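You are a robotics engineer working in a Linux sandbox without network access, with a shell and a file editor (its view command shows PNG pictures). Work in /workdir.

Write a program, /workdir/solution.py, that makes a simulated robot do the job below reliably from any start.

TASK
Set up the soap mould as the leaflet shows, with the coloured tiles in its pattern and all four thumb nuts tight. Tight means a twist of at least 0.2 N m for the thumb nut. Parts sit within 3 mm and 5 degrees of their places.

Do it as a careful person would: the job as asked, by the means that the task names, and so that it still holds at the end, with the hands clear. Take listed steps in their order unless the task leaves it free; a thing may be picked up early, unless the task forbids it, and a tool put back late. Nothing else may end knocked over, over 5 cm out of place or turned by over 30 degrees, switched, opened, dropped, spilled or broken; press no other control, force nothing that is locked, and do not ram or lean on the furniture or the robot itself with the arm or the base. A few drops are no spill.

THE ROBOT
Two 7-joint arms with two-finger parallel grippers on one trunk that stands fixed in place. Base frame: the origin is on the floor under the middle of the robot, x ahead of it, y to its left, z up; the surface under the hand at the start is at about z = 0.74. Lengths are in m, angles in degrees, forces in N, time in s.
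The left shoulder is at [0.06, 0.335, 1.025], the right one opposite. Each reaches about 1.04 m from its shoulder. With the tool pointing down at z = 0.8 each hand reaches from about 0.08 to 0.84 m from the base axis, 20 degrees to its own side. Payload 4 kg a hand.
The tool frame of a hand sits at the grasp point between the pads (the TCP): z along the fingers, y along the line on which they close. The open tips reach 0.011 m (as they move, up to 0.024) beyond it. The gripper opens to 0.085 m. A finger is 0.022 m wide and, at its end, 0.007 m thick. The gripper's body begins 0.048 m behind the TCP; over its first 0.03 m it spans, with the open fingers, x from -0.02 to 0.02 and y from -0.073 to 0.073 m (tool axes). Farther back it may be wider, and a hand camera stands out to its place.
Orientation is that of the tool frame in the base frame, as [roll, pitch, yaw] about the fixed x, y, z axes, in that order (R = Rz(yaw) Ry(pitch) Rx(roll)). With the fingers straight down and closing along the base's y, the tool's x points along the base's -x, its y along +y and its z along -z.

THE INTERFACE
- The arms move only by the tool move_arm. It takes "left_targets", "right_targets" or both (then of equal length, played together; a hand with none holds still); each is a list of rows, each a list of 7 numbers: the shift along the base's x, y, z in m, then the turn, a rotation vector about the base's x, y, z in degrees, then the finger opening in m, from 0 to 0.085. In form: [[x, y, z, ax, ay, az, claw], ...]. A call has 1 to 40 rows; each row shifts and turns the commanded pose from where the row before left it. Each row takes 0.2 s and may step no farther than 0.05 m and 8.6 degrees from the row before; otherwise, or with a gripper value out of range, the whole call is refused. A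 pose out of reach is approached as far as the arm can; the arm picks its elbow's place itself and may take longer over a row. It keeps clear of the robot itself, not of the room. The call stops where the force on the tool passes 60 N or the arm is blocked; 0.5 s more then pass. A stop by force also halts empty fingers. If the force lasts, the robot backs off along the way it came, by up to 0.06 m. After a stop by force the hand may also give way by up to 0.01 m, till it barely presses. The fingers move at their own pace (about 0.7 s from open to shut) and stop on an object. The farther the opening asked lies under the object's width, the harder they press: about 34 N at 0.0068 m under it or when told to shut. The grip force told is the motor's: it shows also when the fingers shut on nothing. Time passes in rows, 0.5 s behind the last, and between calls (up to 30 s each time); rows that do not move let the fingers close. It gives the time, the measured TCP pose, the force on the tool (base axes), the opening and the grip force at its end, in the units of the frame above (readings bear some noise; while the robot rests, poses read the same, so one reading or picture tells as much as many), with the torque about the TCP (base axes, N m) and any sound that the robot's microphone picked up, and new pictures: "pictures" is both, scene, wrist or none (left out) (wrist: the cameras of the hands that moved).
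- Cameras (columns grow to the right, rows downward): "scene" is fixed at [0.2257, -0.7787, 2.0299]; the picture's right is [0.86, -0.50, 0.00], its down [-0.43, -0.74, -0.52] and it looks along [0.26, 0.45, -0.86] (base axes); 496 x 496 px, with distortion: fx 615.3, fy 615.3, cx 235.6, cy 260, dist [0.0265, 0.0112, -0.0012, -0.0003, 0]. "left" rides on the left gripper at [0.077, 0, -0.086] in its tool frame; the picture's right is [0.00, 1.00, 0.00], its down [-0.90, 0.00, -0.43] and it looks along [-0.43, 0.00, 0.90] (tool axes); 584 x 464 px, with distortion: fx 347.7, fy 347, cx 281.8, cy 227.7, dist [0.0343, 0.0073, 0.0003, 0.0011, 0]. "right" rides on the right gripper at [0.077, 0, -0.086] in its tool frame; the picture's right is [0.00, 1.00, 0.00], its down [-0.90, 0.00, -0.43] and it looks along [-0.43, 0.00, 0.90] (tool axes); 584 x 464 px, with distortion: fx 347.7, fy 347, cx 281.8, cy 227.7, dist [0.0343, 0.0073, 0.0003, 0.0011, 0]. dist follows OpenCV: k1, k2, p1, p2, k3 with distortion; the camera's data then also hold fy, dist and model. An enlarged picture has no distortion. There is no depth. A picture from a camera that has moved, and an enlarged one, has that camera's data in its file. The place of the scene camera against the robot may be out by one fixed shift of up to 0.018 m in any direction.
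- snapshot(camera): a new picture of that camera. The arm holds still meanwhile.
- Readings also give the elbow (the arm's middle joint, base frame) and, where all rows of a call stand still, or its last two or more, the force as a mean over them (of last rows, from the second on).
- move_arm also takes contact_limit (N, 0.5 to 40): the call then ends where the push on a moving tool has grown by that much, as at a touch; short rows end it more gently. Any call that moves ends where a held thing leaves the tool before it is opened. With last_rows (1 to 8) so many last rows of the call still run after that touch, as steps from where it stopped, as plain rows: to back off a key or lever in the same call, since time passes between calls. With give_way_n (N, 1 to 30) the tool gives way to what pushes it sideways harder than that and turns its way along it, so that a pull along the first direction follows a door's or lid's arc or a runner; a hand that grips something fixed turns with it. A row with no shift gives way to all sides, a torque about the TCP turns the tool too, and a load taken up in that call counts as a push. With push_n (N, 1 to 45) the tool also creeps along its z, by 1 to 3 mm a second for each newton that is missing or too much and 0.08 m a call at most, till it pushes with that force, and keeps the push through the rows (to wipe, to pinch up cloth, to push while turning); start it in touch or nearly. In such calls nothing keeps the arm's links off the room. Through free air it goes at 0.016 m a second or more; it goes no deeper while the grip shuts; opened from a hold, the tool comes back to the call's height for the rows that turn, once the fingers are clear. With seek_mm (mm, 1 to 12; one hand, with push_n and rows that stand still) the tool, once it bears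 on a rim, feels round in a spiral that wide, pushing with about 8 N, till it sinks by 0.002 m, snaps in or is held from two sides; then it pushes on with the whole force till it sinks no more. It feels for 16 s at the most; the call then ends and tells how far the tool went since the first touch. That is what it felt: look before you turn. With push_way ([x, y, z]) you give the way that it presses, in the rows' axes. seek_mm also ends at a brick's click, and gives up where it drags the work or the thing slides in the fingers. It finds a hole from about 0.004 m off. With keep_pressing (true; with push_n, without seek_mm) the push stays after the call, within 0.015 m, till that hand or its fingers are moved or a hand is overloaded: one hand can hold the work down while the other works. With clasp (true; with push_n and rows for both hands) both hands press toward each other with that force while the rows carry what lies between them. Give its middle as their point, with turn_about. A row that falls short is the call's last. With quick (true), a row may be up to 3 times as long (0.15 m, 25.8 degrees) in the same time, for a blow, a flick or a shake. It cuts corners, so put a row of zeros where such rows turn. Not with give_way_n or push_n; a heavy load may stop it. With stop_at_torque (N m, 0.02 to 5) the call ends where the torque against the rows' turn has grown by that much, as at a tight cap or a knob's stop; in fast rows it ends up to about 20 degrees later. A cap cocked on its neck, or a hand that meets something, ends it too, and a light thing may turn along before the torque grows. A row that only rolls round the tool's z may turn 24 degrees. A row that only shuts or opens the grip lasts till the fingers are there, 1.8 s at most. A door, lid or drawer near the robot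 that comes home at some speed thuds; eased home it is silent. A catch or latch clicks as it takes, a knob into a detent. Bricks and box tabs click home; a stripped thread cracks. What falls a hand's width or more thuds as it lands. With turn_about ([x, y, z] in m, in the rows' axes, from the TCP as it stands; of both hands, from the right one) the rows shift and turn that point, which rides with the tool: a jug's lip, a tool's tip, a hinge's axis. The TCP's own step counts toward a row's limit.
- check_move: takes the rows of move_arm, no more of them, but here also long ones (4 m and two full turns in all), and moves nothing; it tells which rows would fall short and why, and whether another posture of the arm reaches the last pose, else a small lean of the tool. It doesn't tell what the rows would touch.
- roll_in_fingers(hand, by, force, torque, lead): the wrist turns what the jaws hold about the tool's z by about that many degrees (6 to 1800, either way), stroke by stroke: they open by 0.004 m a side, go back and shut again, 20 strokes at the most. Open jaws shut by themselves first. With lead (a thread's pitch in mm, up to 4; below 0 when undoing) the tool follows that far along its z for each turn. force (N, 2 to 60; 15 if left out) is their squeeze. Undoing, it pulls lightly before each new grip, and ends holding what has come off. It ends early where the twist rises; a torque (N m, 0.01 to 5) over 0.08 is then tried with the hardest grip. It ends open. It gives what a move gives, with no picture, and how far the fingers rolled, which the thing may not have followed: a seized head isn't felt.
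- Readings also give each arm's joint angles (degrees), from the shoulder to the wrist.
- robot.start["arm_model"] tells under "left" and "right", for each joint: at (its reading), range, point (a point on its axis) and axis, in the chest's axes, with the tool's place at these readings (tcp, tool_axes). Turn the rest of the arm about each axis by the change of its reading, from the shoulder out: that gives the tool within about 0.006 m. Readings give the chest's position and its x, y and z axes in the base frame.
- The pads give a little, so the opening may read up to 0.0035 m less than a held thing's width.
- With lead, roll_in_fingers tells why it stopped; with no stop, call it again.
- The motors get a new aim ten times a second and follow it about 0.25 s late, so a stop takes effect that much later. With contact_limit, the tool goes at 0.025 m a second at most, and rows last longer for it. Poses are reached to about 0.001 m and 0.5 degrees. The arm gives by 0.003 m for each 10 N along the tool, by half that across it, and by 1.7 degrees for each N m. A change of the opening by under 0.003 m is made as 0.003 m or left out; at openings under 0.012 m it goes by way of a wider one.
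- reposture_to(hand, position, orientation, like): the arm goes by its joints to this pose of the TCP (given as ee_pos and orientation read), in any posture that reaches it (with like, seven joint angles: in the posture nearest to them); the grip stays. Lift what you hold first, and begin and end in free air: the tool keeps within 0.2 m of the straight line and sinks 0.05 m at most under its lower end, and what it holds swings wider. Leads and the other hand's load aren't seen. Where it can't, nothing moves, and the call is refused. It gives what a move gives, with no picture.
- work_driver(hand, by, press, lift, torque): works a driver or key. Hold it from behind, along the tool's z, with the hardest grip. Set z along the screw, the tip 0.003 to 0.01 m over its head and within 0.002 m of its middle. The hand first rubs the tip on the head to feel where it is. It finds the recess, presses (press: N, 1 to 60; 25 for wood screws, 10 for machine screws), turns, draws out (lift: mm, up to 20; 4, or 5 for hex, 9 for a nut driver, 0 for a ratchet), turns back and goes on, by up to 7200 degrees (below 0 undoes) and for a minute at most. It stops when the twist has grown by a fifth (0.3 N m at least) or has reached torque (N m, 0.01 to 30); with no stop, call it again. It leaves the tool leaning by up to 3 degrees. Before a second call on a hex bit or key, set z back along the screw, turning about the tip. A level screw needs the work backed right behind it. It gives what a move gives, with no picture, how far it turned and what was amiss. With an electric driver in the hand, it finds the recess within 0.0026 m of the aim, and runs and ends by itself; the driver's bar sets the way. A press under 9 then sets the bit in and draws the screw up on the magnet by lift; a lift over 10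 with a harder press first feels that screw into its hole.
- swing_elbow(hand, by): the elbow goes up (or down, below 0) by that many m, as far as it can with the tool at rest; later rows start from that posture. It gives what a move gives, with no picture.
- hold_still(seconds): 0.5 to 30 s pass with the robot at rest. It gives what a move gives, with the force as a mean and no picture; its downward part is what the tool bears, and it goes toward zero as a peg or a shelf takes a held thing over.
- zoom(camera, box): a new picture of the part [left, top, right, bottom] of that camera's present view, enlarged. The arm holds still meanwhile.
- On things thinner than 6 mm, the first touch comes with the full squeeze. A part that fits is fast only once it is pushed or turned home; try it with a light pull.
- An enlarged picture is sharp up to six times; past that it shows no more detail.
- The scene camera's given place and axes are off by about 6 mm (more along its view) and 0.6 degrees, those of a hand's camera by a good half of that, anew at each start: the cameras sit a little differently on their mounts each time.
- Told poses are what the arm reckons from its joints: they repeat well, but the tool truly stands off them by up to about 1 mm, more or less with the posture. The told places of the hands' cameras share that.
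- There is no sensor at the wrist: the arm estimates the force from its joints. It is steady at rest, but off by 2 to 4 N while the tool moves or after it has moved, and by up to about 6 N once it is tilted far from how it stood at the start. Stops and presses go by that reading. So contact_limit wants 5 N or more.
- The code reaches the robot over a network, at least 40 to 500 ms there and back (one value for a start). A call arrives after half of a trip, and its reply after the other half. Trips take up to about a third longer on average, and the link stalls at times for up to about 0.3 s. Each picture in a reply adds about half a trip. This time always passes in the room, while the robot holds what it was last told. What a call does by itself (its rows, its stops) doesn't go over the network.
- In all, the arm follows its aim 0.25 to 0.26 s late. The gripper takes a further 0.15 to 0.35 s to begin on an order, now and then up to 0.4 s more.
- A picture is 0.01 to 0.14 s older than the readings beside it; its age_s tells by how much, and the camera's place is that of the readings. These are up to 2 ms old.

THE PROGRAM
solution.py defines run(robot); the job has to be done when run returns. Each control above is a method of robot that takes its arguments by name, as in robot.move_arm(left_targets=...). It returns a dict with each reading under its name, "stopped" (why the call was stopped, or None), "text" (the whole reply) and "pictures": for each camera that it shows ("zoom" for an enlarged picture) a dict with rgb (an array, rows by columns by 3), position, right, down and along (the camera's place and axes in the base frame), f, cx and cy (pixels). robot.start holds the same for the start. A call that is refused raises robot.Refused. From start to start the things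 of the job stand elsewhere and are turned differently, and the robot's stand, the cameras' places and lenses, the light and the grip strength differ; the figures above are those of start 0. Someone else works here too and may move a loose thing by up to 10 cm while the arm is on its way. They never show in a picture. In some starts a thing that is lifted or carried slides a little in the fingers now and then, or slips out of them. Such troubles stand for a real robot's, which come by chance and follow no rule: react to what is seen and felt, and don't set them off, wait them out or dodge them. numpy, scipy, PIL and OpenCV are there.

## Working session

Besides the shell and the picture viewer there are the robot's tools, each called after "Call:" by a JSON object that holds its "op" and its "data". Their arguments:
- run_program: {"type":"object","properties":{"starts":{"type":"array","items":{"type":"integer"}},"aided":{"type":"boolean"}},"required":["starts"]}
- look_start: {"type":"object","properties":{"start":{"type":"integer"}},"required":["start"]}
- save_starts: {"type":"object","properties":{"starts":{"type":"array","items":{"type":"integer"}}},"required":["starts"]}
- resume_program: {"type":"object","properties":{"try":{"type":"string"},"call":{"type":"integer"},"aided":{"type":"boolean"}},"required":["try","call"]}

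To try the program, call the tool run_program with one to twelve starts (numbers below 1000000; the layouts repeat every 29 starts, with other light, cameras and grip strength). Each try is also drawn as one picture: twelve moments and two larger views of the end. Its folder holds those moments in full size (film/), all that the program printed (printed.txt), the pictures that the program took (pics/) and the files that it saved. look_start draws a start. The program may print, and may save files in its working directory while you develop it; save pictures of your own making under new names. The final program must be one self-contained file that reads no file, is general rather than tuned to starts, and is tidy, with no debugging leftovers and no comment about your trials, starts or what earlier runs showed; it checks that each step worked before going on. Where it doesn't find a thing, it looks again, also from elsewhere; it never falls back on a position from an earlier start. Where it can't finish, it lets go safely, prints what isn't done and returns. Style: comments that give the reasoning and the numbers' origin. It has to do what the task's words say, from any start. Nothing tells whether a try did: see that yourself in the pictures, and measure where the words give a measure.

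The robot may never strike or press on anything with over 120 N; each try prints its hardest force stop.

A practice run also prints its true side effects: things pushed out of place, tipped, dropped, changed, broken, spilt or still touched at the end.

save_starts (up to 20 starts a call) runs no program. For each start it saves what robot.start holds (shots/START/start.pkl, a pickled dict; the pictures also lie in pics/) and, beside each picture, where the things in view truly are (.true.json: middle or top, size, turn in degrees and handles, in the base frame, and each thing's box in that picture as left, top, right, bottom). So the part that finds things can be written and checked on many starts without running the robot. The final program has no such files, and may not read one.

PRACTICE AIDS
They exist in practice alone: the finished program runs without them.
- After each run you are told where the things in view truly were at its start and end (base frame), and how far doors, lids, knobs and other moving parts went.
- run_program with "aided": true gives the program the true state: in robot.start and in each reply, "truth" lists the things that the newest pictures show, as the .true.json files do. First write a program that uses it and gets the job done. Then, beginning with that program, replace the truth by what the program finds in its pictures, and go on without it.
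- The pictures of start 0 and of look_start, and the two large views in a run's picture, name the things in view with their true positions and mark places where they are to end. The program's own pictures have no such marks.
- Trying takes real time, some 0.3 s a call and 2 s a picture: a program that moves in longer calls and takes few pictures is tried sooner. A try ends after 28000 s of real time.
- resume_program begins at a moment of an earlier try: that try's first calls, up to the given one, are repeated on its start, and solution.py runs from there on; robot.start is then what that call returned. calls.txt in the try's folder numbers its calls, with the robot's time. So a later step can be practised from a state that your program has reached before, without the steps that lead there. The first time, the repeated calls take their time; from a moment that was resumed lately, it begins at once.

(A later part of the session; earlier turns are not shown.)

```bash
cd /workdir; sed -n 1980,2390p solution.py
```

```text
        part, taker = giver.part, self.other(giver)
        pose, grip = self.meeting(part.kind, giver, giver.way)
        self.travel(giver, pose @ inv(giver.held))
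        part.pose = giver.pose @ giver.held
        back = part.pose[:3, 2]
        self.travel(taker, shifted(part.pose @ grip.tool, back * 0.07), grip.opening, alone=False)
        giver.move(rest=1)
        T, share, _ = fit([taker.look()], part.kind.shape, part.pose, spread(4, 3),
                          moved(giver.pose, hand_boxes(giver.opening), MM))
        if share > 0.7:
            part.pose = T
        self.close_on(taker, part, grip, back)
        self.let_go(giver, giver.way.width + 8 * MM, -giver.pose[:3, 2])
        self.park(giver)
        return taker


# --------------------------------------------------------------------- job

# Little sideways moves (mm, along and across the part) that feel for a pocket, a stud or a groove.
RING = [(1.6, 0), (0, 1.6), (-1.6, 0), (0, -1.6), (1.6, 0), (0, 0)]
CROSS = [(0, 1.5), (0, 0), (2.2, 0), (-2.2, 0), (0, 0), (0, -1.2), (0, 0)]
LINE = [(2.2, 0), (-2.2, 0), (0, 0)]
# Height over its seat at which a part meets the mould, how far aside it is landed, how it feels.
# A board that lands beside its grooves bears on both sides and is levelled by that.
ENTRY = {SIDE: (50.3, 0, RING), END: (40, -2.5, CROSS), SHORT: (40, -2.5, CROSS), LONG: (40, 0, LINE),
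         **{kind: (3, 0, RING) for kind in TILES.values()}}
SEAT = 14.7     # the deck as the boards feel it; the pockets are 3 deep


class Slot:
    """A place on the base for one part; its seats are the ways round in which that may sit."""

    def __init__(self, kind, x, y, z, yaws):
        self.kind, self.part, self.done = kind, None, False
        self.steps = self.troubles = 0
        self.tries = 0      # how often a part was brought to it
        self.rolled = 0     # degrees that a nut has been turned by
        self.seats = [flat(x * MM, y * MM, z * MM, yaw) for yaw in yaws]

    def vacate(self):
        """Count the part in this slot as loose again; returns it."""
        part, self.part, self.done, self.rolled = self.part, None, False, 0
        part.seat = None
        return part

    def __str__(self):
        x, y = self.seats[0][:2, 3] / MM
        return f"{self.kind.name} at ({x:.0f}, {y:.0f}) mm on the base"


def slots(pattern):
    """All places in the order of the leaflet's steps."""
    return [*(Slot(TILES[colour], x, y, SEAT - 3, (90, -90)) for colour, (x, y) in zip(pattern, POCKETS)),
            Slot(SIDE, 0, 70, SEAT, [180]), Slot(SIDE, 0, -70, SEAT, [0]),
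            *(Slot(END, x, 0, SEAT, (90, -90)) for x, width in GROOVES if width > 10),
            *(Slot(SHORT, x, 0, SEAT, (90, -90)) for x, width in GROOVES if width < 10),
            Slot(LONG, 0, 0, SEAT, (0, 180)),
            *(Slot(NUT, x, y, SEAT + 40, range(0, 360, 90)) for x, y in STUDS)]


class Job(Hands):
    """The steps of the leaflet, their checks, and the way back from what goes wrong."""

    doubtful = False        # whether something may have disturbed the parts that are fitted

    def survey(self):
        views = []
        for arm in self.arms:
            for sweep in SWEEPS:
                if arm.calibrate(more := self.sweep(arm, *sweep)):
                    views += more
                    break
            else:
                raise Trouble(f"the {arm.hand} camera shows nothing clearly")
        self.read_leaflet()
        missing = self.take_stock(views)
        for arm, sweep in itertools.product(self.arms, SWEEPS[1:]):
            if missing:
                more = self.sweep(arm, *sweep)
                views += more
                missing = self.take_stock(more)
        if BASE in missing or RACK in missing:
            raise Trouble("the base or the rack is nowhere to be seen")
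        self.map_ground(views)

    def read_leaflet(self):
        for place in ((0.62, -0.1, 1.08), (0.6, 0.08, 1.1), (0.68, -0.2, 1.06), (0.58, 0.0, 1.02)):
            view = self.look_from(self.arms[1], frame(place, leaning(0, (30, 0))))
            card = find_card(view)
            pattern = card is not None and read_pattern(view, card)
            if pattern:
                self.card, self.slots = moved(card, CARD), slots(pattern)
                return
        raise Trouble("the leaflet cannot be read")

    def advance(self, slot):
        """Take the next step toward filling a slot."""
        if slot.part is not None:
            return self.tighten(slot)
        # What has fallen on the base has to go first.
        deck = moved(self.base.pose, [box((-128, -88, 0), (128, 88, 200))])
        on_base = [p for p in self.loose() if clearance(p.solids, deck) < 0]
        if self.doubtful and not on_base:
            return self.audit()
        loose = [p for p in on_base or self.loose() if p.kind is slot.kind]
        if on_base and not loose:
            return self.relay(on_base[0], ())
        if not loose:
            return self.parts.append(Part(slot.kind, self.rack.pose, "moved"))
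        loose.sort(key=lambda p: norm(p.middle - self.base.middle))
        ways = self.fitting_grips(loose[0], slot)
        if on_base and (not ways or self.snag(loose[0]) is not None):
            return self.relay(loose[0], ())
        if self.shortfall(self.base.pose) > 0.008 and (slot.kind is NUT or not ways or slot.tries > 2):
            return self.slide_base()
        if not ways:
            around = moved(self.base.pose @ slot.seats[0], [slot.kind.hull], 0.03)
            if slot.kind.tile and (wall := self.wall_at(around)):
                return self.relay(wall.vacate(), (), around)
            raise Trouble("no hand has room at the seat")
        picks = [(self.best_pick(p, ways) if p.upright else None, p) for p in loose]
        best, part = min(picks, key=lambda pick: (pick[0] or (1000 + (not pick[1].upright),))[0])
        if part.state == "seen" and (part.kind is END or not part.upright or levelled(part.kind, part.pose)[1]):
            return self.inspect(part)
        if not part.upright:
            passing = self.passing_grips(part, slot)
            best = self.best_pick(part, passing)
            if best is None:
                return self.relay(part, passing)
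        elif best is None:
            return self.relay(part, ways)
        _, arm, grip = best
        self.pick(arm, part, grip)
        if not grip.proper:
            arm = self.hand_over(arm)
        effort, seat = self.fitting(arm, part, arm.way, slot)
        if effort == np.inf:
            return self.set_aside(arm, ways)
        slot.tries += 1
        if part.kind is NUT:
            self.set_on_stud(arm, seat)
        else:
            self.insert(arm, seat, 1.0 + 0.6 * ((slot.tries - 1) % 3))
        self.let_go(arm, arm.way.width + 10 * MM)
        part.state = "fallen"       # until it is seen to sit right
        self.doubtful |= part.kind is LONG      # it has met all the short dividers on its way in
        if part.kind is not NUT and not self.confirm(arm, part, seat):
            raise Trouble(f"the {part} does not sit right")
        self.count_in(slot, part, seat)

    def count_in(self, slot, part, seat):
        part.seat, part.pose, part.state = seat, self.base.pose @ seat, "known"
        slot.part, slot.done = part, part.kind is not NUT

    def height(self, arm, seat):
        """How high the held part is over its seat."""
        return (inv(self.base.pose @ seat) @ arm.pose @ arm.held)[2, 3]

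    def gauge(self, arm, view, doubt):
        """The held part's pose in the tool frame, as a view shows it."""
        T = arm.pose @ arm.held
        seen, share, _ = fit([view], arm.part.kind.shape, T, doubt)
        return inv(arm.pose) @ seen if share > 0.6 else arm.held

    def tipped(self, arm, view):
        """Whether the held nut has tipped about the closing line; a level one reads 2 degrees at most."""
        T = arm.pose @ arm.held @ flat(0, 0, 0, heading(inv(arm.held)))
        for doubt in (spread((6, 0.5, 8), (0, 8, 0)), spread((3, 0.5, 3), (0, 4, 0))):
            T = fit([view], NUT.shape, T, doubt)[0]
        return abs(T[:3, 2] @ arm.pose[:3, 0]) > np.sin(np.radians(7))

    def hover(self, arm, seat, height, aside=0.0):
        """Look at seat and part from above, then hold the part still over the seat."""
        self.travel(arm, self.raised(self.base.pose @ seat @ inv(arm.held), arm.load))
        view = arm.look()
        if arm.part.kind.tile:
            # A round boss may squeeze along the pads, and any part may have slid down in them.
            arm.held = self.gauge(arm, view, spread((6, 0.5, 9), (0, 5, 3)))
        elif arm.part.kind is NUT:
            if self.tipped(arm, view):
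                raise Trouble("the nut has tipped in the fingers")
            # From one view a slide down and a shift aside look alike; under 2.6 mm it is taken for a shift.
            slid = self.gauge(arm, view, spread((0, 0, 12), 0))
            arm.held = slid if gap(arm.held, slid)[2] < -2.6 * MM else self.gauge(arm, view, spread((4, 4, 0), 0))
        seen = self.sight_base([view], moved(arm.pose, arm.load, 2 * MM))
        if not arm.part.kind.tile:
            # Boards and nuts are measured at their known height. To match, the seat is
            # slid along the line of sight until the deck is at its known height too.
            ray = put(seen @ seat, UP * arm.part.kind.size[2]) - view.eye
            error = seen[2, 3] + DECK * MM - (TABLE + SEAT * MM)
            self.set_base(shifted(self.base.pose, -ray * (1, 1, 0) * error / ray[2]))
        arm.aim = arm.pose
        arm.settle(self.base.pose @ seat @ frame((0, aside * MM, height)) @ inv(arm.held))

    def lower(self, arm, seat, height, step, limit):
        """Go down till the held part is at a height over its seat; returns whether it met something."""
        return bool(arm.go(shifted(arm.aim, UP * (height - self.height(arm, seat))), step=step, contact_limit=limit))

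    def insert(self, arm, seat, width):
        """Bring the held tile or board down into its seat, feeling for it; it stays in the fingers.

        width: a factor on the sideways moves."""
        kind = arm.part.kind
        entry, aside, pattern = ENTRY[kind]
        entry *= MM
        # A part that has slid hangs lower than reckoned, by up to 16 mm.
        self.hover(arm, seat, entry + 0.018, aside)
        over = arm.aim
        touched = self.lower(arm, seat, entry - 0.0035, 0.0015, 7)
        slid = max(0.0, self.height(arm, seat) - entry)
        # The arm gives 0.3 mm for each N: 2.5 mm too deep keep it pressing with about 8 N.
        middle = frame((*over[:2, 3], arm.aim[2, 3] - 0.0025 * touched), over[:3, :3])
        axes = (self.base.pose @ seat)[:3, :3]
        arm.go(middle, *(shifted(middle, axes @ (width * x, width * y - aside, -1.5 * (k + 1) / len(pattern)) * MM)
                         for k, (x, y) in enumerate(pattern)), step=0.0011)
        if kind.tile:
            return
        touched = self.lower(arm, seat, 0.004, 0.004, 10) or self.lower(arm, seat, -0.004, 0.0015, 10)
        # A board that is held up at one end tips in the fingers, and stops 15 mm high or more.
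        if self.height(arm, seat) - slid > 0.009:
            raise Trouble(f"the {kind.name} does not go in")
        if kind in (SIDE, END):
            # The play is taken out outward, which leaves the most room for what comes between.
            outward = self.base.pose[:3, :3] @ unit(seat[:3, 3] * (1, 1, 0))
            arm.go(shifted(arm.aim, outward * 0.0018 + UP * 0.003 * (not touched)), step=0.001)

    def set_on_stud(self, arm, seat):
        """Bring the held nut down to the start of the thread; it stays in the fingers."""
        def height():
            # It may have slid down between the pads, or been driven up by the push.
            arm.held = self.gauge(arm, arm.look(), spread((0, 0, 12), 0))
            return self.height(arm, seat) / MM

        self.hover(arm, seat, 0.024)
        self.lower(arm, seat, 0.003, 0.0015, 7)
        # The nut meets the stud's tip 10 mm over its seat, and the thread at 6 mm.
        if (mm := height()) > 7.8:
            arm.go(rest=1, push_n=8, seek_mm=4)
            mm = height()
        if not 3.5 < mm < 7.8:
            raise Trouble("the nut does not go on")

    def sits(self, views, part, seat):
        """Whether some views show a part in its seat, well within the 3 mm and 5 degrees allowed."""
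        place = self.sight_base(views, moved(self.base.pose @ seat, [part.kind.hull], 3 * MM)) @ seat
        doubt = spread(2, 2 * (part.kind is not NUT))
        T, share, _ = fit(views, part.kind.shape, place, doubt, self.screens(part), wide=False)
        # Even a board with one end up on the rim matches with three quarters of its edges.
        return share > (0.75 if part.kind.tile else 0.85) and (np.abs(gap(place, T)) < spread(2.3, 3)).all()

    def confirm(self, arm, part, seat):
        """See whether a part that was just let go sits right."""
        place = self.base.pose @ seat
        middle, views = put(place, part.kind.hull[0][:3, 3]), [arm.look()]
        if not part.kind.tile:
            # The camera has looked along the board; its height shows only from aside.
            across = unit(np.cross(views[0].eye - middle, UP))
            poses = sorted(self.lookouts(arm, middle, 0.26), key=lambda T: abs(arm.wound(T) - arm.wound_now) / 4000
                           - min(0.12, abs(((T @ LENS)[:3, 3] - middle) @ across)))
            views += [self.look_from(arm, T) for T in poses[:1]]
        return self.sits(views, part, seat) or self.sits(self.circle(middle, 0.26), part, seat)

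    def audit(self):
        """See that the tiles and boards still sit right; one that is found elsewhere counts as loose."""
        views = self.circle(self.base.middle, 0.3, 4)
        base = self.sight_base(views)
        for slot in [slot for slot in self.slots if slot.done and slot.kind is not NUT]:
            part, place = slot.part, base @ slot.part.seat
            _, share, count = fit(views, part.kind.shape, place, spread(2, 2), self.screens(part), wide=False)
            # A part in its seat matches with 0.76 of its edges or more; 5 mm off, with about 0.55.
            if share < 0.7 and count > 40 and (T := self.locate(part, views, np.inf)) is not None:
                if norm(put(T, part.kind.hull[0][:3, 3]) - part.middle) > 3 * MM:
                    slot.vacate()
                    part.pose, part.state = T, "moved"
        self.doubtful = False

    def wring(self, arm, tool):
        """Turn a nut on with the hardest grip; returns whether it proved tight.

        The wrist's torque reading swings by about 0.1 N m, so a single stop at 0.3 proves
        little, but three do. After a stop the hand swings back a little, so the last strokes
        have none: they go on until the pads slip, at 0.28 to 0.5 N m by the grip's strength."""
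        def stroke(k, rows, **limit):
            # The pads bite best once in about 30 degrees, and not equally well each time.
            angles = np.linspace(0, 40, rows + 1) - 10 * (k % 3)
            first, *others = (tool @ frame(rot=turn("z", a)) for a in angles)
            arm.aim = arm.pose
            arm.move(first, rest=1)
            arm.grip(0.0)
            stopped = arm.go(*others, **limit)
            squeeze = float(arm.reading("grip_force"))
            arm.grip(NUT.width + 2 * PLAY)
            return bool(stopped), squeeze

        stops = []
        while stops.count(True) < 3:
            if stops.count(False) == 6:
                return False
            stopped, squeeze = stroke(len(stops), 13, stop_at_torque=0.3)
            stops.append(stopped)
        # Under a steady twist the nut works on by a few degrees, so a weak grip takes its time.
        for k in range(3):
            stroke(k, round(np.interp(squeeze, (25, 37), (160, 13))))
        return True

    def tighten(self, slot):
        """Turn a nut that stands on its stud down until it is tight."""
        nut = slot.part
        ways = self.fitting_grips(nut, slot)
        if not ways:
            raise Trouble("no hand has room at the nut")
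        _, arm, grip = ways[0]
        nut.seat = self.fitting(arm, nut, grip, slot)[1]
        self.travel(arm, self.raised(self.base.pose @ nut.seat @ grip.tool), grip.opening)
        self.sight_base([arm.look()], grown(nut.bulk, 5 * MM))
        try:
            self.close_on(arm, nut, grip, UP)
        except Trouble:
            slot.vacate().state = "fallen"
            raise
        arm.part, nut.state = None, "known"
        tool, tight = nut.pose @ grip.tool, False
        arm.grip(grip.opening)
        for _ in range(6):
            # The hand follows the thread down by up to 2.5 mm, and its tips must stay off the side.
            arm.aim = arm.pose
            arm.settle(frame(tool[:3, 3] + 0.0025 * UP, leaning(twist_and_lean(arm.pose)[0])), 0.6 * MM)
            reply = arm.link.call("roll_in_fingers", hand=arm.hand, by=900, force=15, torque=0.25, lead=1.0)
            slot.rolled += reply["fingers rolled"]
            # It takes six turns; after that a weak grip may slip without the rise being felt.
            if (reply["stopped"] or slot.rolled > 2400) and (tight := self.wring(arm, tool)):
                break
        arm.aim = arm.pose
        arm.move(self.raised(shifted(arm.aim, UP * 0.06)), rest=1)
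        slot.done = self.confirm(arm, nut, nut.seat) and tight
        if not slot.done:
            raise Trouble("the nut is not tight yet")

    def recover(self):
        """Empty the hands, and find what is not where it was."""
        for arm in self.arms:
            arm.untangle()
            if arm.part is not None:
                self.set_aside(arm)
        if self.base.state == "moved":
            self.find_base()
        while lost := [p for p in self.parts if p.state in ("moved", "fallen")]:
            self.doubtful |= lost[0].state == "fallen"
            self.check_seats(lost[0], self.find_again(lost[0]))
        if part := next((p for p in self.loose() if p.fumbles > 1), None):
            part.fumbles = 0
            self.make_room(part, self.any_grips(part))
            self.recover()

    def check_seats(self, part, views):
        """Count a part as fitted if it has dropped right into a place for it."""
        for slot in self.vacant(part.kind):
            seat = min(slot.seats, key=lambda seat: norm(gap(self.base.pose @ seat, part.pose)[3:]))
            off = inv(self.base.pose @ seat) @ part.pose
            near = off[2, 2] > 0.97 and norm(off[:2, 3]) < 0.02
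            # A nut that stands less than 8 mm over its seat is on the thread.
            threaded = norm(off[:2, 3]) < 4 * MM and off[2, 3] < 8 * MM
            if near and (threaded if part.kind is NUT else self.sits(views, part, seat)):
                return self.count_in(slot, part, seat)

    def assemble(self):
        """Work on the first slot that is not done, again and again."""
        while slot := next((slot for slot in self.slots if not slot.done), None):
            if slot.steps > 40 or slot.troubles > 9:
                raise Trouble(f"the {slot} could not be fitted")
            slot.steps += 1
            try:
                self.recover()
                if not slot.done:
                    self.advance(slot)
                if all(s.done for s in self.slots):
                    self.audit()
            except Trouble as trouble:
                print(f"{slot}: {trouble}")
                slot.troubles += 1

    def finish(self):
        """Leave the hands empty and clear of the work."""
        for arm in self.arms:
            with contextlib.suppress(Trouble):
                if arm.part is not None:
                    self.set_aside(arm)
            with contextlib.suppress(Trouble):
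                if arm.part is not None:
                    arm.go(shifted(arm.pose, -UP * 0.3), step=0.005, contact_limit=8)
                    self.let_go(arm, arm.way.opening)
            with contextlib.suppress(Trouble):
                self.park(arm)


def run(robot):
    job = Job(robot)
    try:
        job.survey()
        job.assemble()
        print("The mould is set up and its nuts are tight.")
    except Trouble as trouble:
        print(f"Given up: {trouble}.")
        print("Not done:", "; ".join(str(slot) for slot in job.slots if not slot.done) or "all of it")
    finally:
        job.finish()
```

```bash
cd /workdir; cp solution.py dev/solution_final_b.py; cp -r src dev/src_ctx13a; df -h . | tail -1
```

```text
/dev/vda        252G   11G   72G  13% /
```

Call:
{"op": "run_program", "data": {"starts": [208,209,214,215,224,225,226,227,228,229,230,231]}}

```text
start 208: the program ran to its end; ended at 2085 s after 715 calls; force stops 0; side effects: none; picture: runs/047_start208/film.png
truly, at the start (base frame, m): soap mould base middle [0.544, 0.057, 0.772], turned 176.0 degrees; mould tile middle [0.563, -0.106, 0.749], turned -91.0 degrees; mould tile middle [0.528, -0.218, 0.749], turned -130.0 degrees; mould tile middle [0.587, -0.314, 0.749], turned 156.0 degrees; mould tile middle [0.481, 0.242, 0.749], turned 64.0 degrees; mould tile middle [0.738, -0.16, 0.749], turned 78.0 degrees; mould tile middle [0.442, -0.102, 0.749], turned 158.0 degrees; mould tile middle [0.439, -0.286, 0.749], turned -166.0 degrees; mould tile middle [0.418, -0.412, 0.749], turned -58.0 degrees; grooved side middle [0.547, 0.406, 0.76], turned -92.0 degrees; grooved side middle [0.423, 0.436, 0.76], turned 81.0 degrees; end board middle [0.586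, 0.56, 0.76], turned -80.0 degrees; end board middle [0.704, 0.357, 0.768], turned -85.0 degrees; short divider middle [0.708, 0.315, 0.768], turned 5.0 degrees; short divider middle [0.712, 0.274, 0.768], turned 5.0 degrees; short divider middle [0.716, 0.232, 0.768], turned 5.0 degrees
truly, at the end (base frame, m): soap mould base middle [0.544, 0.057, 0.772], turned 176.0 degrees; mould tile middle [0.477, 0.093, 0.761], turned -4.0 degrees; mould tile middle [0.565, 0.024, 0.761], turned -4.0 degrees; mould tile middle [0.569, 0.086, 0.761], turned 176.0 degrees; mould tile middle [0.473, 0.032, 0.761], turned -4.0 degrees; mould tile middle [0.615, 0.083, 0.761], turned 176.0 degrees; mould tile middle [0.518, 0.029, 0.761], turned 176.0 degrees; mould tile middle [0.523, 0.09, 0.761], turned -4.0 degrees; mould tile middle [0.611, 0.022, 0.761], turned -4.0 degrees; grooved side middle [0.549, 0.128, 0.775], turned -4.0 degrees; grooved side middle [0.538, -0.013, 0.775], turned 176.0 degrees; end board middle [0.639, 0.051, 0.775], turned 176.0 degrees; end board middle [0.448, 0.064, 0.775], turned 176.0 degrees; short divider middle [0.589, 0.054, 0.775], turned -94.0 degrees; short divider middle [0.543, 0.057, 0.775], turned -94.0 degrees; short divider middle [0.497, 0.061, 0.775], turned -94.0 degrees
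The mould is set up and its nuts are tight.

start 209: the program ran to its end; ended at 2054 s after 674 calls; force stops 0; side effects: none; picture: runs/047_start209/film.png
truly, at the start (base frame, m): soap mould base middle [0.735, 0.068, 0.772], turned -90.0 degrees; mould tile middle [0.725, -0.125, 0.749], turned -72.0 degrees; mould tile middle [0.634, -0.476, 0.749], turned 70.0 degrees; mould tile middle [0.621, -0.334, 0.749], turned -149.0 degrees; mould tile middle [0.823, -0.141, 0.749], turned 89.0 degrees; mould tile middle [0.835, -0.284, 0.749], turned 103.0 degrees; mould tile middle [0.545, -0.123, 0.749], turned -100.0 degrees; mould tile middle [0.521, 0.03, 0.749], turned -11.0 degrees; mould tile middle [0.544, -0.311, 0.749], turned -89.0 degrees; grooved side middle [0.568, 0.364, 0.76], turned -90.0 degrees; grooved side middle [0.513, 0.265, 0.76], turned -82.0 degrees; end board middle [0.876, 0.459, 0.76], turned -161.0 degrees; end board middle [0.595, 0.534, 0.76], turned 104.0 degrees; short divider middle [0.754, 0.35, 0.768], turned 0.0 degrees; short divider middle [0.754, 0.308, 0.768], turned 0.0 degrees; short divider middle [0.754, 0.266, 0.768], turned 0.0 degrees
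truly, at the end (base frame, m): soap mould base middle [0.638, 0.01, 0.772], turned -90.0 degrees; mould tile middle [0.669, 0.08, 0.761], turned -90.0 degrees; mould tile middle [0.669, 0.033, 0.761], turned 90.0 degrees; mould tile middle [0.669, -0.013, 0.761], turned -90.0 degrees; mould tile middle [0.669, -0.059, 0.761], turned 90.0 degrees; mould tile middle [0.607, 0.08, 0.761], turned 90.0 degrees; mould tile middle [0.607, 0.033, 0.761], turned -90.0 degrees; mould tile middle [0.607, -0.012, 0.761], turned 90.0 degrees; mould tile middle [0.607, -0.059, 0.761], turned -90.0 degrees; grooved side middle [0.567, 0.01, 0.775], turned 90.0 degrees; grooved side middle [0.708, 0.01, 0.775], turned -90.0 degrees; end board middle [0.638, 0.106, 0.775], turned -90.0 degrees; end board middle [0.638, -0.085, 0.775], turned 90.0 degrees; short divider middle [0.638, -0.036, 0.775], turned 0.0 degrees; short divider middle [0.638, 0.01, 0.775], turned 0.0 degrees; short divider middle [0.638, 0.056, 0.775], turned 0.0 degrees
The mould is set up and its nuts are tight.

start 214: the program ran to its end; ended at 2404 s after 676 calls; force stops 0; side effects: none; picture: runs/047_start214/film.png
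truly, at the start (base frame, m): soap mould base middle [0.59, -0.05, 0.772], turned -90.0 degrees; mould tile middle [0.428, -0.101, 0.749], turned -115.0 degrees; mould tile middle [0.441, -0.187, 0.749], turned 105.0 degrees; mould tile middle [0.75, -0.356, 0.749], turned -34.0 degrees; mould tile middle [0.741, -0.112, 0.749], turned -14.0 degrees; mould tile middle [0.543, -0.29, 0.749], turned -13.0 degrees; mould tile middle [0.737, 0.024, 0.749], turned -79.0 degrees; mould tile middle [0.651, -0.281, 0.749], turned 150.0 degrees; mould tile middle [0.436, -0.298, 0.749], turned -152.0 degrees; grooved side middle [0.51, 0.281, 0.76], turned -92.0 degrees; grooved side middle [0.43, 0.255, 0.76], turned 103.0 degrees; end board middle [0.771, 0.374, 0.76], turned -159.0 degrees; end board middle [0.66, 0.398, 0.766], turned -15.0 degrees; short divider middle [0.658, 0.264, 0.768], turned -1.0 degrees; short divider middle [0.658, 0.222, 0.768], turned -1.0 degrees; short divider middle [0.657, 0.18, 0.768], turned -1.0 degrees
truly, at the end (base frame, m): soap mould base middle [0.59, -0.05, 0.772], turned -90.0 degrees; mould tile middle [0.56, -0.12, 0.761], turned -90.0 degrees; mould tile middle [0.621, -0.027, 0.761], turned 90.0 degrees; mould tile middle [0.621, -0.074, 0.761], turned -90.0 degrees; mould tile middle [0.559, 0.019, 0.761], turned -90.0 degrees; mould tile middle [0.621, -0.12, 0.761], turned -90.0 degrees; mould tile middle [0.559, -0.027, 0.761], turned -90.0 degrees; mould tile middle [0.56, -0.074, 0.761], turned 90.0 degrees; mould tile middle [0.621, 0.018, 0.761], turned -90.0 degrees; grooved side middle [0.52, -0.051, 0.775], turned 90.0 degrees; grooved side middle [0.661, -0.051, 0.775], turned -90.0 degrees; end board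 middle [0.59, -0.146, 0.775], turned -90.0 degrees; end board middle [0.59, 0.045, 0.775], turned -90.0 degrees; short divider middle [0.59, -0.005, 0.775], turned 0.0 degrees; short divider middle [0.59, -0.051, 0.775], turned 0.0 degrees; short divider middle [0.591, -0.097, 0.775], turned 0.0 degrees
The mould is set up and its nuts are tight.

start 215: the program ran to its end; ended at 2194 s after 621 calls; force stops 0; side effects: none; picture: runs/047_start215/film.png
truly, at the start (base frame, m): soap mould base middle [0.533, 0.065, 0.772], turned -96.0 degrees; mould tile middle [0.612, -0.357, 0.749], turned -76.0 degrees; mould tile middle [0.359, -0.088, 0.749], turned 92.0 degrees; mould tile middle [0.44, -0.126, 0.749], turned -177.0 degrees; mould tile middle [0.615, -0.26, 0.749], turned 15.0 degrees; mould tile middle [0.364, -0.191, 0.749], turned 27.0 degrees; mould tile middle [0.709, 0.138, 0.749], turned -168.0 degrees; mould tile middle [0.466, -0.216, 0.749], turned 149.0 degrees; mould tile middle [0.519, -0.312, 0.749], turned -36.0 degrees; grooved side middle [0.482, 0.366, 0.76], turned -91.0 degrees; grooved side middle [0.375, 0.381, 0.76], turned 105.0 degrees; end board middle [0.652, 0.456, 0.768], turned -92.0 degrees; end board middle [0.46, 0.552, 0.76], turned -89.0 degrees; short divider middle [0.65, 0.371, 0.768], turned -2.0 degrees; short divider middle [0.649, 0.329, 0.768], turned -2.0 degrees; short divider middle [0.648, 0.287, 0.768], turned -2.0 degrees
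truly, at the end (base frame, m): soap mould base middle [0.532, 0.065, 0.772], turned -96.0 degrees; mould tile middle [0.571, 0.13, 0.761], turned -96.0 degrees; mould tile middle [0.566, 0.084, 0.761], turned 84.0 degrees; mould tile middle [0.561, 0.038, 0.761], turned -97.0 degrees; mould tile middle [0.509, 0.137, 0.761], turned 84.0 degrees; mould tile middle [0.556, -0.008, 0.761], turned 84.0 degrees; mould tile middle [0.504, 0.09, 0.761], turned -96.0 degrees; mould tile middle [0.499, 0.045, 0.761], turned 84.0 degrees; mould tile middle [0.494, -0.001, 0.761], turned -96.0 degrees; grooved side middle [0.462, 0.072, 0.775], turned 84.0 degrees; grooved side middle [0.602, 0.057, 0.775], turned -96.0 degrees; end board middle [0.522, -0.031, 0.775], turned -96.0 degrees; end board middle [0.544, 0.16, 0.775], turned -96.0 degrees; short divider middle [0.528, 0.018, 0.775], turned -6.0 degrees; short divider middle [0.538, 0.11, 0.775], turned -6.0 degrees; short divider middle [0.533, 0.064, 0.775], turned -6.0 degrees
end board at (-95, 0) mm on the base: the end board slipped out of the left hand
The mould is set up and its nuts are tight.

start 224: the program ran to its end; ended at 2161 s after 640 calls; force stops 0; side effects: none; picture: runs/047_start224/film.png
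truly, at the start (base frame, m): soap mould base middle [0.635, -0.051, 0.772], turned -86.0 degrees; mould tile middle [0.718, -0.241, 0.749], turned 37.0 degrees; mould tile middle [0.508, -0.315, 0.749], turned -174.0 degrees; mould tile middle [0.695, -0.534, 0.749], turned -113.0 degrees; mould tile middle [0.433, -0.454, 0.749], turned 150.0 degrees; mould tile middle [0.586, -0.498, 0.749], turned 83.0 degrees; mould tile middle [0.635, -0.234, 0.749], turned -98.0 degrees; mould tile middle [0.475, -0.15, 0.749], turned -119.0 degrees; mould tile middle [0.649, -0.329, 0.749], turned 165.0 degrees; grooved side middle [0.46, 0.228, 0.76], turned -98.0 degrees; grooved side middle [0.399, 0.156, 0.76], turned -90.0 degrees; end board middle [0.67, 0.339, 0.768], turned 9.0 degrees; end board middle [0.56, 0.434, 0.76], turned -59.0 degrees; short divider middle [0.618, 0.236, 0.768], turned 1.0 degrees; short divider middle [0.619, 0.194, 0.768], turned 1.0 degrees; short divider middle [0.619, 0.152, 0.768], turned 1.0 degrees
truly, at the end (base frame, m): soap mould base middle [0.635, -0.051, 0.772], turned -86.0 degrees; mould tile middle [0.661, 0.02, 0.761], turned 94.0 degrees; mould tile middle [0.664, -0.026, 0.761], turned -86.0 degrees; mould tile middle [0.667, -0.072, 0.761], turned -86.0 degrees; mould tile middle [0.671, -0.118, 0.761], turned 94.0 degrees; mould tile middle [0.599, 0.015, 0.761], turned 94.0 degrees; mould tile middle [0.602, -0.031, 0.761], turned -85.0 degrees; mould tile middle [0.606, -0.077, 0.761], turned -86.0 degrees; mould tile middle [0.609, -0.123, 0.761], turned 94.0 degrees; grooved side middle [0.564, -0.056, 0.775], turned 94.0 degrees; grooved side middle [0.705, -0.046, 0.775], turned -86.0 degrees; end board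 middle [0.627, 0.044, 0.775], turned 94.0 degrees; end board middle [0.643, -0.147, 0.775], turned -86.0 degrees; short divider middle [0.638, -0.097, 0.775], turned 4.0 degrees; short divider middle [0.635, -0.051, 0.775], turned 4.0 degrees; short divider middle [0.631, -0.006, 0.775], turned 4.0 degrees
The mould is set up and its nuts are tight.

start 225: the program ran to its end; ended at 2363 s after 732 calls; force stops 0; side effects: none; picture: runs/047_start225/film.png
truly, at the start (base frame, m): soap mould base middle [0.632, -0.045, 0.772], turned -85.0 degrees; mould tile middle [0.631, -0.417, 0.749], turned 169.0 degrees; mould tile middle [0.586, -0.322, 0.749], turned 62.0 degrees; mould tile middle [0.751, -0.449, 0.749], turned -146.0 degrees; mould tile middle [0.727, -0.558, 0.749], turned 56.0 degrees; mould tile middle [0.494, -0.332, 0.749], turned 67.0 degrees; mould tile middle [0.751, -0.239, 0.749], turned -135.0 degrees; mould tile middle [0.474, -0.057, 0.749], turned -23.0 degrees; mould tile middle [0.476, -0.407, 0.749], turned -174.0 degrees; grooved side middle [0.439, 0.118, 0.76], turned 92.0 degrees; grooved side middle [0.48, 0.25, 0.76], turned 90.0 degrees; end board middle [0.669, 0.441, 0.764], turned -171.0 degrees; end board middle [0.754, 0.261, 0.76], turned 4.0 degrees; short divider middle [0.649, 0.27, 0.768], turned -11.0 degrees; short divider middle [0.641, 0.228, 0.768], turned -11.0 degrees; short divider middle [0.632, 0.187, 0.768], turned -11.0 degrees
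truly, at the end (base frame, m): soap mould base middle [0.632, -0.045, 0.772], turned -85.0 degrees; mould tile middle [0.656, 0.026, 0.761], turned 95.0 degrees; mould tile middle [0.66, -0.019, 0.761], turned 95.0 degrees; mould tile middle [0.599, -0.025, 0.761], turned -85.0 degrees; mould tile middle [0.668, -0.11, 0.761], turned 95.0 degrees; mould tile middle [0.595, 0.021, 0.761], turned 95.0 degrees; mould tile middle [0.664, -0.065, 0.761], turned -85.0 degrees; mould tile middle [0.602, -0.071, 0.761], turned -85.0 degrees; mould tile middle [0.606, -0.116, 0.761], turned -85.0 degrees; grooved side middle [0.702, -0.038, 0.775], turned -85.0 degrees; grooved side middle [0.561, -0.05, 0.775], turned 95.0 degrees; end board middle [0.64, -0.14, 0.775], turned 95.0 degrees; end board middle [0.624, 0.052, 0.775], turned 95.0 degrees; short divider middle [0.627, 0.002, 0.775], turned 5.0 degrees; short divider middle [0.636, -0.09, 0.775], turned 5.0 degrees; short divider middle [0.632, -0.044, 0.775], turned 5.0 degrees
end board at (-95, 0) mm on the base: the end board does not go in
The mould is set up and its nuts are tight.

start 226: the program ran to its end; ended at 2461 s after 692 calls; force stops 0; side effects: none; picture: runs/047_start226/film.png
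truly, at the start (base frame, m): soap mould base middle [0.571, -0.001, 0.772], turned -84.0 degrees; mould tile middle [0.542, -0.52, 0.749], turned 109.0 degrees; mould tile middle [0.496, -0.316, 0.749], turned 66.0 degrees; mould tile middle [0.398, -0.07, 0.749], turned -52.0 degrees; mould tile middle [0.58, -0.39, 0.749], turned 61.0 degrees; mould tile middle [0.477, -0.22, 0.749], turned 48.0 degrees; mould tile middle [0.738, -0.185, 0.749], turned -169.0 degrees; mould tile middle [0.616, -0.29, 0.749], turned 104.0 degrees; grooved side middle [0.499, 0.424, 0.76], turned 100.0 degrees; grooved side middle [0.432, 0.286, 0.76], turned -90.0 degrees; end board middle [0.702, 0.456, 0.76], turned -107.0 degrees; end board middle [0.597, 0.506, 0.76], turned 6.0 degrees; short divider middle [0.7, 0.277, 0.768], turned -4.0 degrees; short divider middle [0.697, 0.236, 0.768], turned -4.0 degrees; short divider middle [0.694, 0.194, 0.768], turned -4.0 degrees; long divider middle [0.605, 0.284, 0.768], turned -94.0 degrees
truly, at the end (base frame, m): soap mould base middle [0.57, 0.0, 0.772], turned -84.0 degrees; mould tile middle [0.595, 0.072, 0.761], turned 96.0 degrees; mould tile middle [0.541, -0.026, 0.761], turned 96.0 degrees; mould tile middle [0.603, -0.02, 0.761], turned 96.0 degrees; mould tile middle [0.533, 0.065, 0.761], turned -84.0 degrees; mould tile middle [0.608, -0.066, 0.761], turned 95.0 degrees; mould tile middle [0.538, 0.02, 0.761], turned 96.0 degrees; mould tile middle [0.6, 0.026, 0.761], turned 96.0 degrees; mould tile middle [0.547, -0.072, 0.761], turned 96.0 degrees; grooved side middle [0.641, 0.007, 0.775], turned -84.0 degrees; grooved side middle [0.5, -0.007, 0.775], turned 96.0 degrees; end board middle [0.579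, -0.096, 0.775], turned -84.0 degrees; end board middle [0.562, 0.095, 0.775], turned -84.0 degrees; short divider middle [0.575, -0.046, 0.775], turned 6.0 degrees; short divider middle [0.57, 0.0, 0.775], turned 6.0 degrees; short divider middle [0.566, 0.046, 0.775], turned 6.0 degrees
end board at (95, 0) mm on the base: the end board does not go in
The mould is set up and its nuts are tight.

start 227: the program ran to its end; ended at 2357 s after 700 calls; force stops 0; side effects: none; picture: runs/047_start227/film.png
truly, at the start (base frame, m): soap mould base middle [0.539, 0.104, 0.772], turned -173.0 degrees; mould tile middle [0.784, -0.03, 0.749], turned 149.0 degrees; mould tile middle [0.483, -0.275, 0.749], turned 16.0 degrees; mould tile middle [0.712, -0.351, 0.749], turned -66.0 degrees; mould tile middle [0.502, -0.181, 0.749], turned 19.0 degrees; mould tile middle [0.426, -0.072, 0.749], turned -89.0 degrees; mould tile middle [0.71, -0.101, 0.749], turned 91.0 degrees; mould tile middle [0.494, -0.097, 0.749], turned 176.0 degrees; mould tile middle [0.556, -0.424, 0.749], turned -137.0 degrees; grooved side middle [0.47, 0.402, 0.76], turned -89.0 degrees; grooved side middle [0.405, 0.372, 0.76], turned 84.0 degrees; end board middle [0.714, 0.532, 0.76], turned -86.0 degrees; end board middle [0.747, 0.207, 0.76], turned 135.0 degrees; short divider middle [0.648, 0.401, 0.768], turned -5.0 degrees; short divider middle [0.644, 0.359, 0.768], turned -5.0 degrees; short divider middle [0.641, 0.317, 0.768], turned -5.0 degrees
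truly, at the end (base frame, m): soap mould base middle [0.539, 0.103, 0.772], turned -173.0 degrees; mould tile middle [0.466, 0.125, 0.761], turned -172.0 degrees; mould tile middle [0.512, 0.131, 0.761], turned -173.0 degrees; mould tile middle [0.52, 0.07, 0.761], turned 7.0 degrees; mould tile middle [0.603, 0.143, 0.761], turned 8.0 degrees; mould tile middle [0.475, 0.064, 0.761], turned 7.0 degrees; mould tile middle [0.558, 0.137, 0.761], turned -173.0 degrees; mould tile middle [0.565, 0.076, 0.761], turned -173.0 degrees; mould tile middle [0.611, 0.082, 0.761], turned 7.0 degrees; grooved side middle [0.547, 0.033, 0.775], turned -173.0 degrees; grooved side middle [0.529, 0.173, 0.775], turned 7.0 degrees; end board middle [0.443, 0.091, 0.775], turned -173.0 degrees; end board middle [0.634, 0.115, 0.775], turned 7.0 degrees; short divider middle [0.493, 0.097, 0.775], turned -83.0 degrees; short divider middle [0.538, 0.103, 0.775], turned -83.0 degrees; short divider middle [0.584, 0.109, 0.775], turned -83.0 degrees
The mould is set up and its nuts are tight.

start 228: the program ran to its end; ended at 2112 s after 700 calls; force stops 0; side effects: none; picture: runs/047_start228/film.png
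truly, at the start (base frame, m): soap mould base middle [0.649, 0.073, 0.772], turned -90.0 degrees; mould tile middle [0.494, 0.02, 0.749], turned -112.0 degrees; mould tile middle [0.686, -0.14, 0.749], turned -146.0 degrees; mould tile middle [0.505, -0.421, 0.749], turned -157.0 degrees; mould tile middle [0.425, 0.125, 0.749], turned 47.0 degrees; mould tile middle [0.503, -0.075, 0.749], turned -65.0 degrees; mould tile middle [0.764, -0.315, 0.749], turned 67.0 degrees; mould tile middle [0.444, -0.231, 0.749], turned 154.0 degrees; mould tile middle [0.662, -0.218, 0.749], turned -76.0 degrees; grooved side middle [0.486, 0.403, 0.76], turned -61.0 degrees; grooved side middle [0.389, 0.334, 0.76], turned 88.0 degrees; end board middle [0.503, 0.138, 0.76], turned -11.0 degrees; end board middle [0.666, 0.503, 0.76], turned -82.0 degrees; short divider middle [0.705, 0.378, 0.768], turned 10.0 degrees; short divider middle [0.712, 0.337, 0.768], turned 10.0 degrees; short divider middle [0.719, 0.295, 0.768], turned 10.0 degrees
truly, at the end (base frame, m): soap mould base middle [0.612, 0.073, 0.772], turned -90.0 degrees; mould tile middle [0.644, 0.141, 0.761], turned -90.0 degrees; mould tile middle [0.582, 0.05, 0.761], turned -90.0 degrees; mould tile middle [0.644, 0.05, 0.761], turned -90.0 degrees; mould tile middle [0.644, 0.004, 0.761], turned 90.0 degrees; mould tile middle [0.582, 0.141, 0.761], turned -90.0 degrees; mould tile middle [0.582, 0.096, 0.761], turned 90.0 degrees; mould tile middle [0.644, 0.095, 0.761], turned -90.0 degrees; mould tile middle [0.582, 0.003, 0.761], turned -90.0 degrees; grooved side middle [0.542, 0.072, 0.775], turned 90.0 degrees; grooved side middle [0.683, 0.073, 0.775], turned -90.0 degrees; end board middle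 [0.613, 0.168, 0.775], turned 90.0 degrees; end board middle [0.612, -0.023, 0.775], turned -90.0 degrees; short divider middle [0.613, 0.118, 0.775], turned 0.0 degrees; short divider middle [0.613, 0.072, 0.775], turned 0.0 degrees; short divider middle [0.613, 0.026, 0.775], turned 0.0 degrees
The mould is set up and its nuts are tight.

start 229: the program ran to its end; ended at 1980 s after 611 calls; force stops 0; side effects: none; picture: runs/047_start229/film.png
truly, at the start (base frame, m): soap mould base middle [0.46, 0.049, 0.772], turned 172.0 degrees; mould tile middle [0.602, -0.113, 0.749], turned 107.0 degrees; mould tile middle [0.26, -0.392, 0.749], turned -90.0 degrees; mould tile middle [0.588, -0.316, 0.749], turned -108.0 degrees; mould tile middle [0.316, -0.25, 0.749], turned 136.0 degrees; mould tile middle [0.429, -0.239, 0.749], turned -57.0 degrees; mould tile middle [0.477, -0.112, 0.749], turned -90.0 degrees; mould tile middle [0.374, -0.12, 0.749], turned -109.0 degrees; grooved side middle [0.278, 0.174, 0.76], turned -89.0 degrees; grooved side middle [0.343, 0.394, 0.76], turned -95.0 degrees; end board middle [0.506, 0.485, 0.764], turned 146.0 degrees; end board middle [0.541, 0.379, 0.768], turned -75.0 degrees; short divider middle [0.552, 0.339, 0.768], turned 15.0 degrees; short divider middle [0.562, 0.298, 0.768], turned 15.0 degrees; short divider middle [0.573, 0.257, 0.768], turned 15.0 degrees; long divider middle [0.459, 0.315, 0.768], turned -75.0 degrees
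truly, at the end (base frame, m): soap mould base middle [0.459, 0.049, 0.772], turned 172.0 degrees; mould tile middle [0.523, 0.008, 0.761], turned 172.0 degrees; mould tile middle [0.477, 0.015, 0.761], turned 172.0 degrees; mould tile middle [0.432, 0.021, 0.761], turned -8.0 degrees; mould tile middle [0.386, 0.028, 0.761], turned 172.0 degrees; mould tile middle [0.532, 0.07, 0.761], turned -8.0 degrees; mould tile middle [0.486, 0.076, 0.761], turned -8.0 degrees; mould tile middle [0.441, 0.082, 0.761], turned 172.0 degrees; mould tile middle [0.395, 0.089, 0.761], turned -8.0 degrees; grooved side middle [0.469, 0.119, 0.775], turned -8.0 degrees; grooved side middle [0.449, -0.021, 0.775], turned 172.0 degrees; end board middle [0.554, 0.035, 0.775], turned -8.0 degrees; end board middle [0.364, 0.062, 0.775], turned 172.0 degrees; short divider middle [0.413, 0.055, 0.775], turned -98.0 degrees; short divider middle [0.459, 0.049, 0.775], turned -98.0 degrees; short divider middle [0.504, 0.042, 0.775], turned -98.0 degrees
The mould is set up and its nuts are tight.

start 230: the program ran to its end; ended at 2436 s after 711 calls; force stops 0; side effects: none; picture: runs/047_start230/film.png
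truly, at the start (base frame, m): soap mould base middle [0.578, -0.089, 0.772], turned -95.0 degrees; mould tile middle [0.512, -0.483, 0.749], turned -87.0 degrees; mould tile middle [0.443, -0.307, 0.749], turned -8.0 degrees; mould tile middle [0.402, -0.479, 0.749], turned -146.0 degrees; mould tile middle [0.597, -0.28, 0.749], turned -111.0 degrees; mould tile middle [0.549, -0.562, 0.749], turned 164.0 degrees; mould tile middle [0.657, -0.36, 0.749], turned -120.0 degrees; mould tile middle [0.43, -0.393, 0.749], turned 64.0 degrees; mould tile middle [0.555, -0.389, 0.749], turned -81.0 degrees; grooved side middle [0.483, 0.2, 0.76], turned -90.0 degrees; grooved side middle [0.402, 0.269, 0.76], turned 89.0 degrees; end board middle [0.721, 0.313, 0.76], turned -174.0 degrees; end board middle [0.448, 0.202, 0.76], turned -6.0 degrees; short divider middle [0.623, 0.231, 0.768], turned 0.0 degrees; short divider middle [0.623, 0.189, 0.768], turned 0.0 degrees; short divider middle [0.623, 0.147, 0.768], turned 0.0 degrees
truly, at the end (base frame, m): soap mould base middle [0.578, -0.089, 0.772], turned -95.0 degrees; mould tile middle [0.541, -0.156, 0.761], turned -95.0 degrees; mould tile middle [0.611, -0.07, 0.761], turned -95.0 degrees; mould tile middle [0.549, -0.064, 0.761], turned -95.0 degrees; mould tile middle [0.553, -0.018, 0.761], turned -95.0 degrees; mould tile middle [0.602, -0.161, 0.761], turned -95.0 degrees; mould tile middle [0.607, -0.116, 0.761], turned -95.0 degrees; mould tile middle [0.545, -0.11, 0.761], turned 85.0 degrees; mould tile middle [0.615, -0.024, 0.761], turned -95.0 degrees; grooved side middle [0.648, -0.095, 0.775], turned -95.0 degrees; grooved side middle [0.507, -0.083, 0.775], turned 85.0 degrees; end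 board middle [0.586, 0.006, 0.775], turned -95.0 degrees; end board middle [0.569, -0.185, 0.775], turned -95.0 degrees; short divider middle [0.574, -0.135, 0.775], turned -5.0 degrees; short divider middle [0.578, -0.09, 0.775], turned -5.0 degrees; short divider middle [0.582, -0.044, 0.775], turned -5.0 degrees
short divider at (0, 0) mm on the base: the short divider slipped out of the left hand
short divider at (0, 0) mm on the base: the left arm was stopped: stopped in row 1 (left hand): the held thing left the tool; the commanded pose is now the measured one
The mould is set up and its nuts are tight.

start 231: the program ran to its end; ended at 2425 s after 783 calls; force stops 0; side effects: none; picture: runs/047_start231/film.png
truly, at the start (base frame, m): soap mould base middle [0.71, -0.053, 0.772], turned -85.0 degrees; mould tile middle [0.947, -0.513, 0.749], turned 136.0 degrees; mould tile middle [0.657, -0.337, 0.749], turned -92.0 degrees; mould tile middle [0.535, -0.312, 0.749], turned 158.0 degrees; mould tile middle [0.743, -0.513, 0.749], turned -43.0 degrees; mould tile middle [0.866, -0.358, 0.749], turned -163.0 degrees; mould tile middle [0.609, -0.254, 0.749], turned -157.0 degrees; mould tile middle [0.56, -0.473, 0.749], turned -91.0 degrees; mould tile middle [0.555, -0.106, 0.749], turned -25.0 degrees; grooved side middle [0.572, 0.292, 0.76], turned -98.0 degrees; grooved side middle [0.5, 0.292, 0.76], turned 89.0 degrees; end board middle [0.763, 0.318, 0.768], turned -96.0 degrees; end board middle [0.874, 0.015, 0.76], turned -10.0 degrees; short divider middle [0.754, 0.233, 0.768], turned -6.0 degrees; short divider middle [0.75, 0.191, 0.768], turned -6.0 degrees; short divider middle [0.746, 0.149, 0.768],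 turned -6.0 degrees
truly, at the end (base frame, m): soap mould base middle [0.634, -0.054, 0.772], turned -84.0 degrees; mould tile middle [0.658, 0.018, 0.761], turned 96.0 degrees; mould tile middle [0.662, -0.028, 0.761], turned -84.0 degrees; mould tile middle [0.6, -0.034, 0.761], turned 96.0 degrees; mould tile middle [0.595, 0.011, 0.761], turned -84.0 degrees; mould tile middle [0.672, -0.12, 0.761], turned -84.0 degrees; mould tile middle [0.667, -0.074, 0.761], turned -84.0 degrees; mould tile middle [0.605, -0.08, 0.761], turned -84.0 degrees; mould tile middle [0.609, -0.126, 0.761], turned -84.0 degrees; grooved side middle [0.704, -0.047, 0.775], turned -84.0 degrees; grooved side middle [0.563, -0.061, 0.775], turned 96.0 degrees; end board middle [0.643, -0.149, 0.775], turned -84.0 degrees; end board middle [0.623, 0.041, 0.775], turned -84.0 degrees; short divider middle [0.638, -0.099, 0.775], turned 6.0 degrees; short divider middle [0.634, -0.053, 0.775], turned 6.0 degrees; short divider middle [0.629, -0.008, 0.775], turned 6.0 degrees
grooved side at (0, -70) mm on the base: the grooved side does not go in
end board at (-95, 0) mm on the base: the end board does not go in
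The mould is set up and its nuts are tight.
```

```bash
cd /workdir; md5sum solution.py dev/solution_final_b.py; cat dev/ends2.py; OMP_NUM_THREADS=1 python dev/ends2.py 047; ls -la dev/v/e*.png; ls runs/047_start230
```

```text
fff3a006c6e36bbde379198e77f45a01  solution.py
fff3a006c6e36bbde379198e77f45a01  dev/solution_final_b.py
# ends2.py 040 : per try, the leaflet picture and two of the closing views
import sys,glob,cv2,json,numpy as np
rows=[]
for d in sorted(glob.glob(f'/workdir/runs/{sys.argv[1]}_*')):
    ps=sorted(glob.glob(d+'/pics/*.png'),key=lambda p:int(p.split('/')[-1].split('_')[0]))
    lf=None
    for p in ps[3:30]:
        j=json.load(open(p[:-3]+'json'))
        if 'right' in p.split('/')[-1] and j['along'][0]>0.7: lf=p
    a=cv2.imread(lf)
    h=cv2.cvtColor(a,cv2.COLOR_BGR2HSV).astype(float)
    tiles=[a]
    for p in ps[-4:]:
        tiles.append(cv2.imread(p))
    t=np.hstack([tiles[0],tiles[1][:,60:524],tiles[3][:,60:524]])
    cv2.putText(t,d.split('start')[-1],(5,25),0,.8,(0,0,255),2); rows.append(t)
for k in range(0,len(rows),3):
    cv2.imwrite(f'/workdir/dev/v/e{k//3}.png',np.vstack(rows[k:k+3]))
-rw-r--r-- 1 agent agent 2950768 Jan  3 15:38 dev/v/e0.png
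-rw-r--r-- 1 agent agent 3236325 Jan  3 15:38 dev/v/e1.png
-rw-r--r-- 1 agent agent 2982229 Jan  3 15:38 dev/v/e2.png
-rw-r--r-- 1 agent agent 3186192 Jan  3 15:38 dev/v/e3.png
calls.txt
film
film.png
pics
printed.txt
solution.py
```

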